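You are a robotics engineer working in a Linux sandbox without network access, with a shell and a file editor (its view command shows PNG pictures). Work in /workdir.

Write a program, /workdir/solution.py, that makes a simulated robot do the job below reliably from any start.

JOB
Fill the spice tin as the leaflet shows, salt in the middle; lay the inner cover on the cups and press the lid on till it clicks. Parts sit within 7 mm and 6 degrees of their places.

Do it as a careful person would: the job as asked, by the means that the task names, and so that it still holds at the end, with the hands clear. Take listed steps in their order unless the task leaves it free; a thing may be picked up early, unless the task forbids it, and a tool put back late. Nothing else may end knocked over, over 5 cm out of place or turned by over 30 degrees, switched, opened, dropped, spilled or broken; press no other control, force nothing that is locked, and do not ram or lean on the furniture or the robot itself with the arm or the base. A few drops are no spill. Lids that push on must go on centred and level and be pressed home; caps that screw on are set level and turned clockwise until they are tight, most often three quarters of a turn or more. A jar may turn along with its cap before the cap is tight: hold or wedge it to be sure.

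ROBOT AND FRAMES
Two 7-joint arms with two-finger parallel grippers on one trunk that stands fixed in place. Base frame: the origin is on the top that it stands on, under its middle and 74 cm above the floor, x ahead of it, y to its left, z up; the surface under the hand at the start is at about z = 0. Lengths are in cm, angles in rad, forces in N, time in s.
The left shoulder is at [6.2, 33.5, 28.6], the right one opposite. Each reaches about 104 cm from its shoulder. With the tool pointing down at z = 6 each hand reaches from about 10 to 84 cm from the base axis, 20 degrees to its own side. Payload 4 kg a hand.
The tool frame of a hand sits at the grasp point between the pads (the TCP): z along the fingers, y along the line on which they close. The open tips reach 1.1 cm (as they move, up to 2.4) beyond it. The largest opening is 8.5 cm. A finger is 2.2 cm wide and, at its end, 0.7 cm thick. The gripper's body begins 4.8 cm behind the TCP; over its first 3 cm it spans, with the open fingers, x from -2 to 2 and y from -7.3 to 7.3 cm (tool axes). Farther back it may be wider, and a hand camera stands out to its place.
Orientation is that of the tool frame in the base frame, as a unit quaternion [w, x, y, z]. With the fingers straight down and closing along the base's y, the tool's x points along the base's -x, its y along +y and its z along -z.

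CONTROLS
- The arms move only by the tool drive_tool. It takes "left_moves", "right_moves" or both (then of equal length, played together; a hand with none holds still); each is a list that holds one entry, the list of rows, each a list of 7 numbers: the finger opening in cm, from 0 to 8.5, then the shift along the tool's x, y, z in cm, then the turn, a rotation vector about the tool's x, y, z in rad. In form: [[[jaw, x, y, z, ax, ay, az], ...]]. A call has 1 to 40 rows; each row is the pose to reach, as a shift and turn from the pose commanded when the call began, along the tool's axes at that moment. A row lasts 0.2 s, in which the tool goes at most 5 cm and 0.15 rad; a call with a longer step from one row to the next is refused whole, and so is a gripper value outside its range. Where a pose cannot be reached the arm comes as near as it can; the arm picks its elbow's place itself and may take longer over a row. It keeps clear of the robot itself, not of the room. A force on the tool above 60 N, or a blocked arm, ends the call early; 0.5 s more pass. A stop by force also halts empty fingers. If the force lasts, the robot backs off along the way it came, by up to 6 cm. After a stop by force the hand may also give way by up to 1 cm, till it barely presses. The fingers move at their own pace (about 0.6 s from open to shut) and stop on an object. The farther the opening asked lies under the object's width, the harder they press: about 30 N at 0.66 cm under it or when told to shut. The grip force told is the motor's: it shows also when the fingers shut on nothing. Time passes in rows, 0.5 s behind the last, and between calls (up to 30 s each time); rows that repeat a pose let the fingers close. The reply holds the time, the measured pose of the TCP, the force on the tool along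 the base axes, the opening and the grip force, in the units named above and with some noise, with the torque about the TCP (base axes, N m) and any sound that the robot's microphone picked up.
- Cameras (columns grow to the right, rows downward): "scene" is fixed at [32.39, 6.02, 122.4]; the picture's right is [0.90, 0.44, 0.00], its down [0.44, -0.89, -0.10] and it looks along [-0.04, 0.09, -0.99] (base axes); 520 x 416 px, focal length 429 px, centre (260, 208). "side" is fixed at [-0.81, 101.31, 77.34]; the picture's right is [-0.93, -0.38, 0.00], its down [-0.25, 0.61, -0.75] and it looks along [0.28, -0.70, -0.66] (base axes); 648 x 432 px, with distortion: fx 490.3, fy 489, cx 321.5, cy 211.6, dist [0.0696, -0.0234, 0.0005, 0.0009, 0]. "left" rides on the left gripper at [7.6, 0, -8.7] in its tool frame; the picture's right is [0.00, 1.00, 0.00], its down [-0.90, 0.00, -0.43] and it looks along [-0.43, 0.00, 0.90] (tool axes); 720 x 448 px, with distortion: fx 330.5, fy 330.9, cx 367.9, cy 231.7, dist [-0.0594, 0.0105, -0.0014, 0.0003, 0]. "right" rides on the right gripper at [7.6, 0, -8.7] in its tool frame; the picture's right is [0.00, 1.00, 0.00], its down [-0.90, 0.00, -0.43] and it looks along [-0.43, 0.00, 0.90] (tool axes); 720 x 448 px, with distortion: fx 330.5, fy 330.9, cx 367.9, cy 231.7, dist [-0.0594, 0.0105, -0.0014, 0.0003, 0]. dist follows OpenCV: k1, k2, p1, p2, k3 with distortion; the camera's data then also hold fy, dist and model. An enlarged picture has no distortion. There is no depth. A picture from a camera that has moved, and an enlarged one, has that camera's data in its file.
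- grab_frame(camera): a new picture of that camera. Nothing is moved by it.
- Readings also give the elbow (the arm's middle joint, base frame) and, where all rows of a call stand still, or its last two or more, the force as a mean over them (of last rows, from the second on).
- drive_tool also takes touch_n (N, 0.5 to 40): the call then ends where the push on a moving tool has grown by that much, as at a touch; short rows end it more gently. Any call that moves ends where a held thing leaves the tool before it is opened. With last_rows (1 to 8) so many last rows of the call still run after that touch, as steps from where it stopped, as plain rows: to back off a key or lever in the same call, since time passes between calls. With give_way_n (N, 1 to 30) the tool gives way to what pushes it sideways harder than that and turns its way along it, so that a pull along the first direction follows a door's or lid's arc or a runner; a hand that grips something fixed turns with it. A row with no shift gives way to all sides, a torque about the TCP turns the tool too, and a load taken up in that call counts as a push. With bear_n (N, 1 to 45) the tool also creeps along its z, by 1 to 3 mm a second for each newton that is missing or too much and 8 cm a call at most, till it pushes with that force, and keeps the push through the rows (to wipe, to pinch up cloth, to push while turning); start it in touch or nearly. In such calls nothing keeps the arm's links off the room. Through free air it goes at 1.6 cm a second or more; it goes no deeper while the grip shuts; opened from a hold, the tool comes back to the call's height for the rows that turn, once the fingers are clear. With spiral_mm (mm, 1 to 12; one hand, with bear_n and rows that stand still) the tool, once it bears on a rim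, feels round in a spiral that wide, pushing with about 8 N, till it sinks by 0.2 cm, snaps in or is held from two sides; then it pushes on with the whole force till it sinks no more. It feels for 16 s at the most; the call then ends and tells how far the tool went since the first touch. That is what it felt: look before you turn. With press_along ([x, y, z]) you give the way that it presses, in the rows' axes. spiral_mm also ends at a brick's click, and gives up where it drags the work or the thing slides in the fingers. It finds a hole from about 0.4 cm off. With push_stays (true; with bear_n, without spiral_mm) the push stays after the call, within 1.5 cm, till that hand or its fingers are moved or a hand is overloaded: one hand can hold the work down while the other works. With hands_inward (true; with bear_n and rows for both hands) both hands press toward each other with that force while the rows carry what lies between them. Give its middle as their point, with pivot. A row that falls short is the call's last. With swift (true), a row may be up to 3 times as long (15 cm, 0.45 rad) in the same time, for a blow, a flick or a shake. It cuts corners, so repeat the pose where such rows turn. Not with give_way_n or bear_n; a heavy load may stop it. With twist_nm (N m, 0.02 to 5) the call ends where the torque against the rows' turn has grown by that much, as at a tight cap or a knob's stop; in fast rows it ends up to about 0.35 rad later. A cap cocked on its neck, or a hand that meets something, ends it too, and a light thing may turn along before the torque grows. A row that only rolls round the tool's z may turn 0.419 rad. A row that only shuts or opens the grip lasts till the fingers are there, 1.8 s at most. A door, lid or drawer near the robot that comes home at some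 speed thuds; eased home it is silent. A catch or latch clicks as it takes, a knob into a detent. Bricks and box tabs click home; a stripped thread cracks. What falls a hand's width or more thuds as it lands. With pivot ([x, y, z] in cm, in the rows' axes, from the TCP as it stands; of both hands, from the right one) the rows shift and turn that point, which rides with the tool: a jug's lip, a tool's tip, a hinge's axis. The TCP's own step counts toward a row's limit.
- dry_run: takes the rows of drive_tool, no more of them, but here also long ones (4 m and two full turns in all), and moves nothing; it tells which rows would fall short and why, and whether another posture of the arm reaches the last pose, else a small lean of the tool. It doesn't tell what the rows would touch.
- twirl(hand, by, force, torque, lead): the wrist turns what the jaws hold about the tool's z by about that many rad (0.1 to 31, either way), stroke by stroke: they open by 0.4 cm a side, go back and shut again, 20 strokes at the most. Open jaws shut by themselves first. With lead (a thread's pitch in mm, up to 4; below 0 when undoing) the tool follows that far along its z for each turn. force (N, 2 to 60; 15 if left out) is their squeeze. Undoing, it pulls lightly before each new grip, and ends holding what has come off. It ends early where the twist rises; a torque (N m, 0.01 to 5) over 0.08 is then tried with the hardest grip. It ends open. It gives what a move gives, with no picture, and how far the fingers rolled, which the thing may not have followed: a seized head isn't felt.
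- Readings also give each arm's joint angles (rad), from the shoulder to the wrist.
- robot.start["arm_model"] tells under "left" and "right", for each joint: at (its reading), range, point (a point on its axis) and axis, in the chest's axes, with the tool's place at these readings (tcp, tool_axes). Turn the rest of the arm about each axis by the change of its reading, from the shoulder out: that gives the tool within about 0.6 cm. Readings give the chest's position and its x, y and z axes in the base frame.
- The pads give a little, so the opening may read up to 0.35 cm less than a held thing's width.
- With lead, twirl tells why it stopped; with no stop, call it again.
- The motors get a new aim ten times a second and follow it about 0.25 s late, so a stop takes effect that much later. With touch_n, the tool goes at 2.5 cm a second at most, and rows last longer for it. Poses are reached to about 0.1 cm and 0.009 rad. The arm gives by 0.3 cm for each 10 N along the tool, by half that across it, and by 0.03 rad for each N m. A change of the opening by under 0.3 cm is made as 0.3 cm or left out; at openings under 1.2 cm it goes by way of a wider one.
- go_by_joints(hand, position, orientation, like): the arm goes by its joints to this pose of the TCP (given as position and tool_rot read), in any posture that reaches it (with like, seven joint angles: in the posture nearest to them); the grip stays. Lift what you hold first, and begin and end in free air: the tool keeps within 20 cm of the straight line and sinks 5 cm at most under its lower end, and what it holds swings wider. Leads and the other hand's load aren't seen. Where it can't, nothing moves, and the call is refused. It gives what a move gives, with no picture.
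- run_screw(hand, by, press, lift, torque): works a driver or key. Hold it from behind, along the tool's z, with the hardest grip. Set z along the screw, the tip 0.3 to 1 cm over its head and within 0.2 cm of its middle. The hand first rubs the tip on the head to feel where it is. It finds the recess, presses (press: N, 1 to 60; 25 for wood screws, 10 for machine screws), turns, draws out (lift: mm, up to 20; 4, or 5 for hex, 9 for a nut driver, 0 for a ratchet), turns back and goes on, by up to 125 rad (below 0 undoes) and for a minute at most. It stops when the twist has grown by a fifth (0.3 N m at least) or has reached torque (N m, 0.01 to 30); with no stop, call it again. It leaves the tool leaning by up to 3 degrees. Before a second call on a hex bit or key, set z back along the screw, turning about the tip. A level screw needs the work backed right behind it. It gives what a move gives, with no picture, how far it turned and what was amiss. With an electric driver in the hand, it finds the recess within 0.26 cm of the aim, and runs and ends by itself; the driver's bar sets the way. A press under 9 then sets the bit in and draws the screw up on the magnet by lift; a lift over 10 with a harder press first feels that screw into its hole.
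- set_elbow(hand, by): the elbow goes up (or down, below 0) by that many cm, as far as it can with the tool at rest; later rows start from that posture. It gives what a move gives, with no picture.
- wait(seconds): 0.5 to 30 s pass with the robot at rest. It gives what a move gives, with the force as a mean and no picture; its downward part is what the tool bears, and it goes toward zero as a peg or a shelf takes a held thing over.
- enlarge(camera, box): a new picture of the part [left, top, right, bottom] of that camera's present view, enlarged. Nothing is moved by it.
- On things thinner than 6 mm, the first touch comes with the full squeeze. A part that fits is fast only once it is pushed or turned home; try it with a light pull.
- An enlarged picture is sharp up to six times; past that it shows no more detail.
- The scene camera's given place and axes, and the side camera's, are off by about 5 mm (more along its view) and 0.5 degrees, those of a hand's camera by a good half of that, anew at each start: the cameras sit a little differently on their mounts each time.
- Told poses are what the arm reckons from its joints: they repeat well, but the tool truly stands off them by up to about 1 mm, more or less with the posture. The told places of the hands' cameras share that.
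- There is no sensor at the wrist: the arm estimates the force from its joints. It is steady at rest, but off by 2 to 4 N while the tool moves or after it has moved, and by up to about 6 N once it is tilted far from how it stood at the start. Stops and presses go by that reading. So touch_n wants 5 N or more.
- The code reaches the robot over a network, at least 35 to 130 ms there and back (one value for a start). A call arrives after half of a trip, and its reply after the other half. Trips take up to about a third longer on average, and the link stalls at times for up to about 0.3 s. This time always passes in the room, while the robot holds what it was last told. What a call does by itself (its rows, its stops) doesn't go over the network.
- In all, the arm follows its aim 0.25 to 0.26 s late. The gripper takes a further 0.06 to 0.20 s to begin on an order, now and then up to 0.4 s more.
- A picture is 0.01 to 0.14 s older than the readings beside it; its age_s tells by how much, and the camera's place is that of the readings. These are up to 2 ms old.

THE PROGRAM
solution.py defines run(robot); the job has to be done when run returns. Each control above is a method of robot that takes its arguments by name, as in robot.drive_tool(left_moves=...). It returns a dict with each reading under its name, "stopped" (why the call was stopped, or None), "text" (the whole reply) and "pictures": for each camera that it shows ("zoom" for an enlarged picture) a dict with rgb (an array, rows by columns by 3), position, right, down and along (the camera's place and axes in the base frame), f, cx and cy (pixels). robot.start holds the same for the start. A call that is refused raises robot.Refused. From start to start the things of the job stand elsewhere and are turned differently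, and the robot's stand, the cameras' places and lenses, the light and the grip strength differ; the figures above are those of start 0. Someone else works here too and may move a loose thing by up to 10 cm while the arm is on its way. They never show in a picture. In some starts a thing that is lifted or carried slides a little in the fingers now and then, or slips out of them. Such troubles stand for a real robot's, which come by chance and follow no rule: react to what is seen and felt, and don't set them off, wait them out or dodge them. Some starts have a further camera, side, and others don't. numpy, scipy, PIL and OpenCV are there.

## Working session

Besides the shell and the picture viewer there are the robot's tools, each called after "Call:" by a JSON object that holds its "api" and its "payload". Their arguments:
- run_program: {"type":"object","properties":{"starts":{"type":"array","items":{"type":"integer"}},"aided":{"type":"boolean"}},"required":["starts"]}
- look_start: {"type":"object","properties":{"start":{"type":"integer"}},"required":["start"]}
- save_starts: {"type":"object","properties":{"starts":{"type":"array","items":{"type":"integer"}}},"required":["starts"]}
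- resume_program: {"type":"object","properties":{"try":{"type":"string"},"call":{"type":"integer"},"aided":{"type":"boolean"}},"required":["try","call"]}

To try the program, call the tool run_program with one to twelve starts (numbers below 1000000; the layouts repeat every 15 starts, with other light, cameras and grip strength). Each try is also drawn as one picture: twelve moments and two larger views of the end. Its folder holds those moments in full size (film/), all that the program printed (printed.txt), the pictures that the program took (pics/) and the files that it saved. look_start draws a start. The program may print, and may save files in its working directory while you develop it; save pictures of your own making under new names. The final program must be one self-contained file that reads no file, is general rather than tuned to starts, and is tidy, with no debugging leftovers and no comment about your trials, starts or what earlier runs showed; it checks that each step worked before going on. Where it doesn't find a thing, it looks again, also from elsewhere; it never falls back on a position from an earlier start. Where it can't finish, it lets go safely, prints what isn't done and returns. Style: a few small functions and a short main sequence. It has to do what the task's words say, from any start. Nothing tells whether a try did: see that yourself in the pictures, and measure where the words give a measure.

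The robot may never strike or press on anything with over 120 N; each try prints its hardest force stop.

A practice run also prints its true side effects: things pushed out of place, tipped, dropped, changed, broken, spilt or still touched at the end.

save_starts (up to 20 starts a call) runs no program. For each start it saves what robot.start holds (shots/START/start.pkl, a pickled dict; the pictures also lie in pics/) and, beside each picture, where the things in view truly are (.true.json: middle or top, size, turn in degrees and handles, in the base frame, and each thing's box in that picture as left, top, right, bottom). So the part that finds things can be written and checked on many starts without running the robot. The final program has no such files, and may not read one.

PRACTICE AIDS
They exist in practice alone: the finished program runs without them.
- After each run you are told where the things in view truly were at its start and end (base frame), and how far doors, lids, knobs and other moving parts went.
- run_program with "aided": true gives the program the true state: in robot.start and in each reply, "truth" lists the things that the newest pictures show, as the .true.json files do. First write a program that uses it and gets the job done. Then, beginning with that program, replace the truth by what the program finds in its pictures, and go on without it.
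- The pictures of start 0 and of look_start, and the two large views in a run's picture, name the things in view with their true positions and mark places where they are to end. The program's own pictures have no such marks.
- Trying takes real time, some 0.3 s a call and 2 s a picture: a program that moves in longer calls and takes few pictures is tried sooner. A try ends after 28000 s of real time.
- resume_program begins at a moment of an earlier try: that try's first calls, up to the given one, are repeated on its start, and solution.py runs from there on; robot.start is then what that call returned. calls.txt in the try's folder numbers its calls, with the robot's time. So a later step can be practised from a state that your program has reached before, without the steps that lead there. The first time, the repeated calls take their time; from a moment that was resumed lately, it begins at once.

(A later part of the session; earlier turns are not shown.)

View /workdir/runs/042_start4013/film.png

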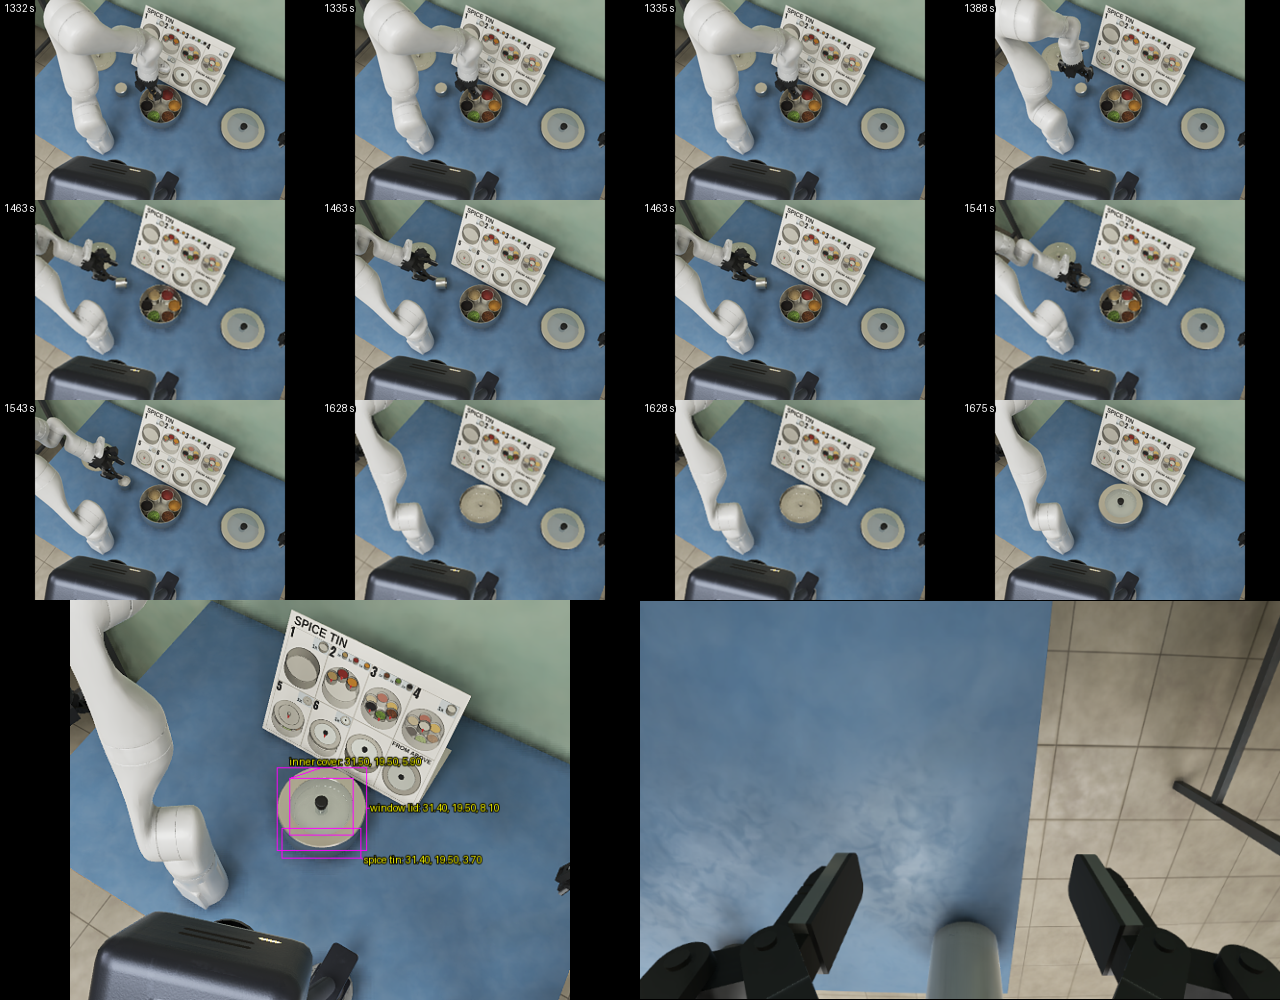

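Call:
{"api": "run_program", "payload": {"starts": [5000,5001,5002,5003,5004,5005,5006,5007,5008,5009,5010,5011], "aided": false}}

```text
start 5000: the program ran to its end; ended at 600 s after 304 calls; force stops 0; side effects: none; picture: runs/043_start5000/film.png
truly, at the start (base frame, cm): spice tin middle [23.7, 12.6, 3.7], turned -137.0 degrees; salt cup middle [18.2, 35.0, 2.3], turned -118.0 degrees; turmeric cup middle [2.3, 15.8, 2.3], turned -112.0 degrees; chilli cup middle [36.0, 21.0, 2.3], turned -130.0 degrees; coriander cup middle [9.6, 5.7, 2.3], turned -157.0 degrees; mustard seed cup middle [41.1, 27.8, 2.3], turned -149.0 degrees; fennel cup middle [27.6, 29.2, 2.3], turned -133.0 degrees; cumin cup middle [-7.1, 9.3, 2.3], turned -126.0 degrees; inner cover middle [52.2, 41.8, 1.0], turned -169.0 degrees; window lid middle [-5.4, -19.2, 1.9], turned -140.0 degrees; leaflet middle [46.1, -0.9, 13.3], turned -139.0 degrees
truly, at the end (base frame, cm): spice tin middle [23.6, 12.4, 3.7], turned -137.0 degrees; salt cup middle [23.8, 12.3, 2.7], turned 48.0 degrees; turmeric cup middle [22.0, 6.6, 2.7], turned 41.0 degrees; chilli cup middle [27.9, 8.2, 2.7], turned 171.0 degrees; coriander cup middle [29.4, 13.9, 2.7], turned -154.0 degrees; mustard seed cup middle [25.2, 18.1, 2.7], turned 122.0 degrees; fennel cup middle [19.3, 16.4, 2.7], turned -75.0 degrees; cumin cup middle [17.8, 10.7, 2.7], turned 130.0 degrees; inner cover middle [23.6, 12.3, 5.9], turned 131.0 degrees; window lid middle [23.6, 12.4, 8.1], turned 160.0 degrees

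start 5001: the program ran to its end; ended at 580 s after 330 calls; force stops 0; side effects: none; picture: runs/043_start5001/film.png
truly, at the start (base frame, cm): spice tin middle [29.8, 19.1, 3.7], turned -92.0 degrees; salt cup middle [16.5, 44.6, 2.3], turned -85.0 degrees; turmeric cup middle [11.7, 12.7, 2.3], turned -86.0 degrees; chilli cup middle [34.9, 36.0, 2.3], turned -96.0 degrees; coriander cup middle [20.7, 3.9, 2.3], turned -98.0 degrees; mustard seed cup middle [29.0, 44.5, 2.3], turned -86.0 degrees; fennel cup middle [21.6, 35.7, 2.3], turned -57.0 degrees; cumin cup middle [11.0, 0.8, 2.3], turned -66.0 degrees; inner cover middle [38.4, 60.9, 1.0], turned -120.0 degrees; window lid middle [26.0, -21.1, 1.9], turned -63.0 degrees; leaflet middle [62.3, 14.1, 13.3], turned -91.0 degrees
truly, at the end (base frame, cm): spice tin middle [29.8, 19.2, 3.7], turned -92.0 degrees; salt cup middle [29.8, 19.3, 2.7], turned -153.0 degrees; turmeric cup middle [32.9, 14.1, 2.7], turned -42.0 degrees; chilli cup middle [35.8, 19.3, 2.7], turned -52.0 degrees; coriander cup middle [32.6, 24.4, 2.7], turned -98.0 degrees; fennel cup middle [23.9, 19.3, 2.7], turned 79.0 degrees; cumin cup middle [26.8, 14.1, 2.7], turned -138.0 degrees; inner cover middle [29.7, 19.4, 5.9], turned 165.0 degrees; window lid middle [29.8, 19.2, 8.1], turned -33.0 degrees

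start 5002: the program ran to its end; ended at 490 s after 287 calls; force stops 0; side effects: none; picture: runs/043_start5002/film.png
truly, at the start (base frame, cm): spice tin middle [33.4, 20.0, 3.7], turned -92.0 degrees; salt cup middle [14.8, 44.2, 2.3], turned -69.0 degrees; turmeric cup middle [17.6, 10.9, 2.3], turned -114.0 degrees; chilli cup middle [35.7, 34.4, 2.3], turned -84.0 degrees; coriander cup middle [33.2, 3.3, 2.3], turned -83.0 degrees; mustard seed cup middle [23.9, 44.0, 2.3], turned -106.0 degrees; fennel cup middle [17.3, 23.0, 2.3], turned -73.0 degrees; cumin cup middle [16.2, 0.9, 2.3], turned -84.0 degrees; inner cover middle [38.0, 60.5, 1.0], turned -101.0 degrees; window lid middle [34.2, -22.4, 1.9], turned -123.0 degrees; leaflet middle [60.9, 21.7, 13.3], turned -95.0 degrees
truly, at the end (base frame, cm): spice tin middle [33.3, 19.8, 3.7], turned -92.0 degrees; salt cup middle [33.3, 19.8, 2.7], turned -131.0 degrees; turmeric cup middle [36.2, 14.6, 2.7], turned -71.0 degrees; chilli cup middle [39.2, 19.9, 2.7], turned -146.0 degrees; coriander cup middle [36.2, 24.9, 2.7], turned 24.0 degrees; mustard seed cup middle [30.3, 25.0, 2.7], turned 177.0 degrees; fennel cup middle [27.3, 20.0, 2.7], turned 48.0 degrees; cumin cup middle [30.2, 14.7, 2.7], turned -131.0 degrees; inner cover middle [33.1, 19.7, 5.9], turned -175.0 degrees; window lid middle [33.3, 19.8, 8.1], turned -78.0 degrees

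start 5003: the program ran to its end; ended at 464 s after 274 calls; force stops 0; side effects: none; picture: runs/043_start5003/film.png
truly, at the start (base frame, cm): spice tin middle [31.2, 19.4, 3.7], turned -91.0 degrees; salt cup middle [21.8, 46.0, 2.3], turned -54.0 degrees; turmeric cup middle [12.3, 15.5, 2.3], turned -102.0 degrees; chilli cup middle [38.7, 39.0, 2.3], turned -86.0 degrees; coriander cup middle [32.6, 3.7, 2.3], turned -87.0 degrees; mustard seed cup middle [34.0, 46.8, 2.3], turned -95.0 degrees; fennel cup middle [18.6, 34.0, 2.3], turned -87.0 degrees; cumin cup middle [17.1, -2.3, 2.3], turned -127.0 degrees; inner cover middle [41.0, 60.8, 1.0], turned -85.0 degrees; window lid middle [41.7, -15.8, 1.9], turned -86.0 degrees; leaflet middle [54.1, 22.9, 13.3], turned -92.0 degrees
truly, at the end (base frame, cm): spice tin middle [31.2, 19.3, 3.7], turned -90.0 degrees; salt cup middle [31.3, 19.2, 2.7], turned -132.0 degrees; turmeric cup middle [34.1, 14.1, 2.7], turned -57.0 degrees; chilli cup middle [37.2, 19.2, 2.7], turned -57.0 degrees; coriander cup middle [34.3, 24.5, 2.7], turned -70.0 degrees; mustard seed cup middle [28.4, 24.6, 2.7], turned 176.0 degrees; fennel cup middle [25.2, 19.4, 2.7], turned 106.0 degrees; cumin cup middle [28.0, 14.3, 2.7], turned -142.0 degrees; inner cover middle [31.3, 19.4, 5.9], turned -160.0 degrees; window lid middle [31.2, 19.3, 8.1], turned -56.0 degrees

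start 5004: the program ran to its end; ended at 440 s after 273 calls; force stops 0; side effects: none; picture: runs/043_start5004/film.png
truly, at the start (base frame, cm): spice tin middle [31.6, 19.6, 3.7], turned -92.0 degrees; salt cup middle [13.6, 44.0, 2.3], turned -95.0 degrees; turmeric cup middle [13.2, 13.5, 2.3], turned -119.0 degrees; chilli cup middle [31.9, 34.7, 2.3], turned -115.0 degrees; coriander cup middle [34.3, 4.2, 2.3], turned -76.0 degrees; mustard seed cup middle [37.0, 45.3, 2.3], turned -65.0 degrees; fennel cup middle [15.6, 24.0, 2.3], turned -109.0 degrees; cumin cup middle [18.5, -4.0, 2.3], turned -87.0 degrees; inner cover middle [20.7, 60.4, 1.0], turned -89.0 degrees; window lid middle [29.7, -21.7, 1.9], turned -93.0 degrees; leaflet middle [57.6, 30.8, 13.3], turned -78.0 degrees
truly, at the end (base frame, cm): spice tin middle [31.6, 19.6, 3.7], turned -92.0 degrees; salt cup middle [31.4, 19.7, 2.7], turned 175.0 degrees; turmeric cup middle [34.4, 14.4, 2.7], turned -72.0 degrees; chilli cup middle [37.4, 19.6, 2.7], turned -174.0 degrees; coriander cup middle [34.6, 24.8, 2.7], turned 25.0 degrees; mustard seed cup middle [28.6, 24.9, 2.7], turned -138.0 degrees; fennel cup middle [25.6, 19.8, 2.7], turned 27.0 degrees; cumin cup middle [28.4, 14.7, 2.7], turned -85.0 degrees; inner cover middle [31.5, 19.6, 5.9], turned -179.0 degrees; window lid middle [31.6, 19.6, 8.1], turned -63.0 degrees

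start 5005: the program ran to its end; ended at 438 s after 259 calls; force stops 0; side effects: none; picture: runs/043_start5005/film.png
truly, at the start (base frame, cm): spice tin middle [33.2, 20.9, 3.7], turned -87.0 degrees; salt cup middle [21.0, 43.5, 2.3], turned -77.0 degrees; turmeric cup middle [17.0, 14.0, 2.3], turned -60.0 degrees; chilli cup middle [40.1, 35.4, 2.3], turned -94.0 degrees; coriander cup middle [31.3, 4.8, 2.3], turned -64.0 degrees; mustard seed cup middle [31.3, 38.7, 2.3], turned -97.0 degrees; fennel cup middle [15.1, 25.3, 2.3], turned -101.0 degrees; cumin cup middle [14.0, 2.1, 2.3], turned -64.0 degrees; inner cover middle [21.0, 58.2, 1.0], turned -97.0 degrees; window lid middle [34.5, -21.6, 1.9], turned -82.0 degrees; leaflet middle [59.1, 13.1, 13.3], turned -91.0 degrees
truly, at the end (base frame, cm): spice tin middle [33.3, 20.9, 3.7], turned -87.0 degrees; salt cup middle [33.2, 20.8, 2.7], turned -136.0 degrees; turmeric cup middle [36.2, 15.6, 2.7], turned -14.0 degrees; chilli cup middle [39.3, 20.7, 2.7], turned -124.0 degrees; coriander cup middle [36.3, 26.0, 2.7], turned 55.0 degrees; mustard seed cup middle [30.5, 26.0, 2.7], turned 175.0 degrees; fennel cup middle [27.3, 21.0, 2.7], turned 62.0 degrees; cumin cup middle [30.2, 15.7, 2.7], turned -47.0 degrees; inner cover middle [33.3, 20.8, 5.9], turned 173.0 degrees; window lid middle [33.3, 20.9, 8.1], turned -36.0 degrees

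start 5006: the program ran to its end; ended at 432 s after 259 calls; force stops 0; side effects: none; picture: runs/043_start5006/film.png
truly, at the start (base frame, cm): spice tin middle [34.9, 20.8, 3.7], turned -87.0 degrees; turmeric cup middle [12.2, 15.2, 2.3], turned -101.0 degrees; chilli cup middle [39.4, 35.2, 2.3], turned -91.0 degrees; coriander cup middle [40.4, 5.7, 2.3], turned -127.0 degrees; mustard seed cup middle [29.5, 43.5, 2.3], turned -77.0 degrees; fennel cup middle [17.4, 30.5, 2.3], turned -107.0 degrees; cumin cup middle [18.0, -2.2, 2.3], turned -79.0 degrees; inner cover middle [30.4, 63.0, 1.0], turned -88.0 degrees; window lid middle [40.5, -14.0, 1.9], turned -106.0 degrees; leaflet middle [56.3, 20.9, 13.3], turned -90.0 degrees
truly, at the end (base frame, cm): spice tin middle [34.7, 20.8, 3.7], turned -87.0 degrees; turmeric cup middle [37.8, 15.7, 2.7], turned -54.0 degrees; chilli cup middle [40.6, 20.8, 2.7], turned -136.0 degrees; coriander cup middle [37.5, 25.9, 2.7], turned -20.0 degrees; mustard seed cup middle [31.7, 26.0, 2.7], turned -166.0 degrees; fennel cup middle [28.7, 20.9, 2.7], turned -145.0 degrees; cumin cup middle [31.7, 15.6, 2.7], turned -94.0 degrees; inner cover middle [34.8, 20.9, 5.9], turned -163.0 degrees; window lid middle [34.7, 20.8, 8.1], turned -75.0 degrees

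start 5007: the program ran to its end; ended at 539 s after 320 calls; force stops 0; side effects: none; picture: runs/043_start5007/film.png
truly, at the start (base frame, cm): spice tin middle [32.1, 20.9, 3.7], turned -88.0 degrees; salt cup middle [23.3, 44.7, 2.3], turned -102.0 degrees; turmeric cup middle [15.1, 11.8, 2.3], turned -67.0 degrees; chilli cup middle [30.5, 34.9, 2.3], turned -91.0 degrees; coriander cup middle [32.4, 5.8, 2.3], turned -105.0 degrees; mustard seed cup middle [37.2, 43.3, 2.3], turned -65.0 degrees; fennel cup middle [12.0, 21.3, 2.3], turned -57.0 degrees; cumin cup middle [16.9, -6.0, 2.3], turned -67.0 degrees; inner cover middle [29.0, 61.3, 1.0], turned -83.0 degrees; window lid middle [31.2, -22.9, 1.9], turned -83.0 degrees; leaflet middle [57.1, 19.6, 13.3], turned -78.0 degrees
truly, at the end (base frame, cm): spice tin middle [32.0, 21.0, 3.7], turned -88.0 degrees; salt cup middle [32.1, 20.9, 2.7], turned 161.0 degrees; turmeric cup middle [35.1, 15.7, 2.7], turned -24.0 degrees; chilli cup middle [38.1, 21.0, 2.7], turned -15.0 degrees; coriander cup middle [35.1, 25.9, 2.7], turned 15.0 degrees; mustard seed cup middle [29.1, 26.2, 2.7], turned -138.0 degrees; cumin cup middle [29.0, 15.9, 2.7], turned -85.0 degrees; inner cover middle [32.1, 21.0, 5.9], turned -154.0 degrees; window lid middle [32.0, 21.0, 8.1], turned -38.0 degrees

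start 5008: the program ran to its end; ended at 615 s after 335 calls; force stops 0; side effects: none; picture: runs/043_start5008/film.png
truly, at the start (base frame, cm): spice tin middle [28.6, 20.9, 3.7], turned -91.0 degrees; salt cup middle [21.1, 43.7, 2.3], turned -84.0 degrees; turmeric cup middle [14.0, 10.9, 2.3], turned -71.0 degrees; chilli cup middle [32.5, 35.2, 2.3], turned -89.0 degrees; coriander cup middle [31.8, 3.8, 2.3], turned -120.0 degrees; mustard seed cup middle [31.1, 44.0, 2.3], turned -68.0 degrees; fennel cup middle [23.4, 35.6, 2.3], turned -96.0 degrees; cumin cup middle [11.9, -0.1, 2.3], turned -103.0 degrees; inner cover middle [18.1, 60.1, 1.0], turned -88.0 degrees; window lid middle [40.4, -20.1, 1.9], turned -114.0 degrees; leaflet middle [58.7, 18.4, 13.3], turned -97.0 degrees
truly, at the end (base frame, cm): spice tin middle [28.6, 20.7, 3.7], turned -91.0 degrees; salt cup middle [28.8, 20.5, 2.7], turned -156.0 degrees; turmeric cup middle [31.5, 15.4, 2.7], turned -26.0 degrees; chilli cup middle [34.5, 20.6, 2.7], turned -134.0 degrees; coriander cup middle [31.5, 25.8, 2.7], turned -16.0 degrees; mustard seed cup middle [25.6, 25.7, 2.7], turned -116.0 degrees; fennel cup middle [22.8, 20.8, 2.7], turned 175.0 degrees; cumin cup middle [25.6, 15.5, 2.7], turned 166.0 degrees; inner cover middle [28.7, 20.6, 5.9], turned -179.0 degrees; window lid middle [28.6, 20.7, 8.1], turned -69.0 degrees

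start 5009: the program ran to its end; ended at 470 s after 283 calls; force stops 0; side effects: none; picture: runs/043_start5009/film.png
truly, at the start (base frame, cm): spice tin middle [31.5, 19.8, 3.7], turned -91.0 degrees; salt cup middle [16.9, 43.2, 2.3], turned -78.0 degrees; turmeric cup middle [11.3, 12.8, 2.3], turned -76.0 degrees; chilli cup middle [37.7, 34.8, 2.3], turned -90.0 degrees; coriander cup middle [37.5, 2.0, 2.3], turned -117.0 degrees; mustard seed cup middle [25.5, 43.1, 2.3], turned -79.0 degrees; fennel cup middle [16.3, 24.2, 2.3], turned -123.0 degrees; cumin cup middle [12.8, 1.0, 2.3], turned -108.0 degrees; inner cover middle [32.5, 59.9, 1.0], turned -117.0 degrees; window lid middle [27.1, -18.2, 1.9], turned -88.0 degrees; leaflet middle [53.6, 14.8, 13.3], turned -91.0 degrees
truly, at the end (base frame, cm): spice tin middle [31.5, 19.8, 3.7], turned -90.0 degrees; salt cup middle [31.3, 19.9, 2.7], turned -169.0 degrees; turmeric cup middle [34.4, 14.7, 2.7], turned -48.0 degrees; chilli cup middle [37.5, 19.9, 2.7], turned -102.0 degrees; coriander cup middle [34.4, 25.0, 2.7], turned 17.0 degrees; mustard seed cup middle [28.4, 24.9, 2.7], turned -155.0 degrees; fennel cup middle [25.5, 20.0, 2.7], turned 12.0 degrees; cumin cup middle [28.4, 14.7, 2.7], turned -108.0 degrees; inner cover middle [31.5, 19.7, 5.9], turned 168.0 degrees; window lid middle [31.5, 19.8, 8.1], turned -58.0 degrees

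start 5010: the program ran to its end; ended at 522 s after 323 calls; force stops 0; side effects: none; picture: runs/043_start5010/film.png
truly, at the start (base frame, cm): spice tin middle [27.7, 20.7, 3.7], turned -94.0 degrees; salt cup middle [18.2, 43.4, 2.3], turned -93.0 degrees; turmeric cup middle [22.4, 4.3, 2.3], turned -98.0 degrees; chilli cup middle [32.8, 36.4, 2.3], turned -85.0 degrees; coriander cup middle [36.1, 3.3, 2.3], turned -89.0 degrees; mustard seed cup middle [41.1, 41.5, 2.3], turned -110.0 degrees; fennel cup middle [23.8, 35.3, 2.3], turned -83.0 degrees; cumin cup middle [17.5, -4.3, 2.3], turned -95.0 degrees; inner cover middle [33.6, 62.0, 1.0], turned -77.0 degrees; window lid middle [34.3, -23.3, 1.9], turned -109.0 degrees; leaflet middle [60.8, 31.1, 13.3], turned -93.0 degrees
truly, at the end (base frame, cm): spice tin middle [27.8, 20.7, 3.7], turned -94.0 degrees; salt cup middle [27.9, 20.8, 2.7], turned -155.0 degrees; turmeric cup middle [30.6, 15.6, 2.7], turned -84.0 degrees; chilli cup middle [33.8, 20.7, 2.7], turned -115.0 degrees; coriander cup middle [30.9, 25.9, 2.7], turned 50.0 degrees; mustard seed cup middle [24.9, 25.9, 2.7], turned -123.0 degrees; fennel cup middle [21.9, 20.8, 2.7], turned 174.0 degrees; cumin cup middle [24.7, 15.8, 2.7], turned -108.0 degrees; inner cover middle [28.0, 20.7, 5.9], turned -152.0 degrees; window lid middle [27.8, 20.7, 8.1], turned -49.0 degrees

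start 5011: the program ran to its end; ended at 445 s after 261 calls; force stops 0; side effects: none; picture: runs/043_start5011/film.png
truly, at the start (base frame, cm): spice tin middle [31.0, 19.9, 3.7], turned -88.0 degrees; salt cup middle [14.2, 41.8, 2.3], turned -112.0 degrees; turmeric cup middle [14.4, 17.3, 2.3], turned -120.0 degrees; chilli cup middle [30.4, 35.2, 2.3], turned -101.0 degrees; coriander cup middle [25.8, 4.4, 2.3], turned -103.0 degrees; mustard seed cup middle [33.9, 44.9, 2.3], turned -110.0 degrees; fennel cup middle [16.9, 27.1, 2.3], turned -92.0 degrees; cumin cup middle [13.5, 1.5, 2.3], turned -81.0 degrees; inner cover middle [34.6, 61.5, 1.0], turned -83.0 degrees; window lid middle [20.1, -18.1, 1.9], turned -88.0 degrees; leaflet middle [56.5, 13.4, 13.3], turned -101.0 degrees
truly, at the end (base frame, cm): spice tin middle [31.2, 20.1, 3.7], turned -87.0 degrees; salt cup middle [31.3, 20.1, 2.7], turned -173.0 degrees; turmeric cup middle [34.1, 14.8, 2.7], turned -60.0 degrees; chilli cup middle [37.1, 20.2, 2.7], turned -174.0 degrees; coriander cup middle [34.2, 25.3, 2.7], turned 19.0 degrees; mustard seed cup middle [28.1, 25.3, 2.7], turned 177.0 degrees; fennel cup middle [25.3, 20.2, 2.7], turned -93.0 degrees; cumin cup middle [28.2, 14.9, 2.7], turned -153.0 degrees; inner cover middle [31.1, 20.1, 5.9], turned -158.0 degrees; window lid middle [31.2, 20.1, 8.1], turned -43.0 degrees
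```

```bash
cd /workdir; cat dev/audit.py; cat dev/around.py; for d in runs/043_*; do echo $d $(wc -c < $d/printed.txt); done; python3 dev/audit.py runs/043_start*
```

```text
"""Per try: searches (scene pictures after the survey), and a sheet of the last look at the open tin."""
import sys, json, glob, os, numpy as np
sys.path.insert(0,'/workdir/dev')
from main import *
from PIL import Image, ImageDraw
def load(f):
    j=json.load(open(f[:-4]+'.json')); p={k:(np.array(v) if isinstance(v,list) else v) for k,v in j.items()}
    p['rgb']=np.array(Image.open(f).convert('RGB')); return p
tiles=[]
for d in sys.argv[1:]:
    fs=[f for f in sorted(glob.glob(d+'/pics/*.png')) if not f.split('/')[-1].startswith('000')]
    scenes=[f.split('/')[-1][:3] for f in fs if 'scene' in f][1:]
    hand=[f for f in fs if 'scene' not in f]
    P=[(f,json.load(open(f[:-4]+'.json'))) for f in hand]
    z=np.array([j['position'][2] for f,j in P])
    grips=[f.split('/')[-1][:3] for i,(f,j) in enumerate(P) if 0<i<len(P)-1 and z[i]<15.5 and z[i]<z[i-1] and z[i]<z[i+1]]
    last=load(hand[-1]); r=last['position']; 
    tin=(r+7.6*(0.9*last['down']+0.43*last['along']))[:2]
    best=None
    for f in hand[::-1]:
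        p=load(f)
        if abs(p['position'][2]-25.7)<1 and norm(p['position'][:2]-tin)<10:
            if any(spice_at(p,join(tin+6*unit(a),4.9))=='chilli' for a in turns(24)): best=p,f; break
    print(d[-4:], 'grips',len(grips),'searches at',scenes, 'printed', repr(open(d+'/printed.txt').read()))
    if best:
        g=lattice(np.arange(11,-11,-0.08),np.arange(11,-11,-0.08))
        im=Image.fromarray(cv2.remap(best[0]['rgb'],*project(best[0],join(tin+g,4.9)),cv2.INTER_CUBIC))
        ImageDraw.Draw(im).text((3,3),d[-4:]+' '+best[1].split('/')[-1][:3],fill=(255,255,0)); tiles.append(im)
s=tiles[0].size[0]; m=Image.new('RGB',(4*s,s*((len(tiles)+3)//4)))
for i,t in enumerate(tiles): m.paste(t,(s*(i%4),s*(i//4)))
m.save('/workdir/dev/m1.png')
"""Rows of pictures round given moments: dir:n ..."""
import sys,glob
from PIL import Image, ImageDraw
rows=[]
for a in sys.argv[1:]:
    d,n=a.split(':'); fs=sorted(glob.glob(glob.glob(f'/workdir/runs/*_start{d}')[-1]+'/pics/*.png')); i=[k for k,f in enumerate(fs) if f.split('/')[-1][:3]==n][0]
    rows.append([(d,f) for f in fs[i-2:i+2]])
w,h=360,224
m=Image.new('RGB',(w*4,h*len(rows)))
for r,row in enumerate(rows):
    for c,(d,f) in enumerate(row):
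        im=Image.open(f).convert('RGB').resize((w,h)); ImageDraw.Draw(im).text((4,4),d+' '+f.split('/')[-1],fill=(255,255,0)); m.paste(im,(w*c,h*r))
m.save('/workdir/dev/m1.png')
runs/043_start5000 0
runs/043_start5001 0
runs/043_start5002 0
runs/043_start5003 0
runs/043_start5004 0
runs/043_start5005 0
runs/043_start5006 0
runs/043_start5007 0
runs/043_start5008 0
runs/043_start5009 0
runs/043_start5010 0
runs/043_start5011 0
5000 grips 10 searches at [] printed ''
5001 grips 13 searches at ['182'] printed ''
5002 grips 12 searches at ['012'] printed ''
5003 grips 11 searches at ['046'] printed ''
5004 grips 11 searches at ['017'] printed ''
5005 grips 11 searches at [] printed ''
5006 grips 11 searches at [] printed ''
5007 grips 13 searches at ['245'] printed ''
5008 grips 13 searches at ['173', '261', '295'] printed ''
5009 grips 12 searches at [] printed ''
5010 grips 13 searches at ['052', '182'] printed ''
5011 grips 11 searches at [] printed ''
```

View /workdir/dev/m1.png

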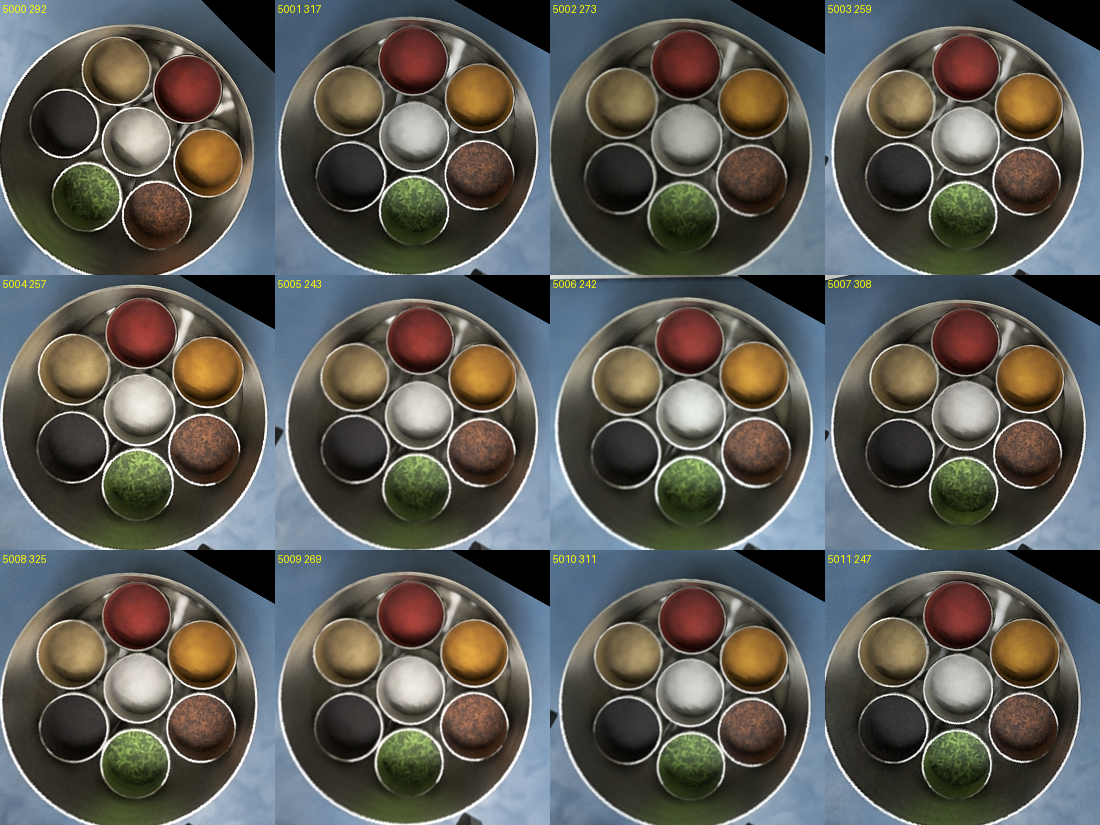

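```bash
cd /workdir; python3 dev/around.py 5001:182 5003:046 5007:245 5008:173 5008:261 5008:295 5010:052 5010:182; cp dev/m1.png dev/m2.png
```

```text
(no output)
```

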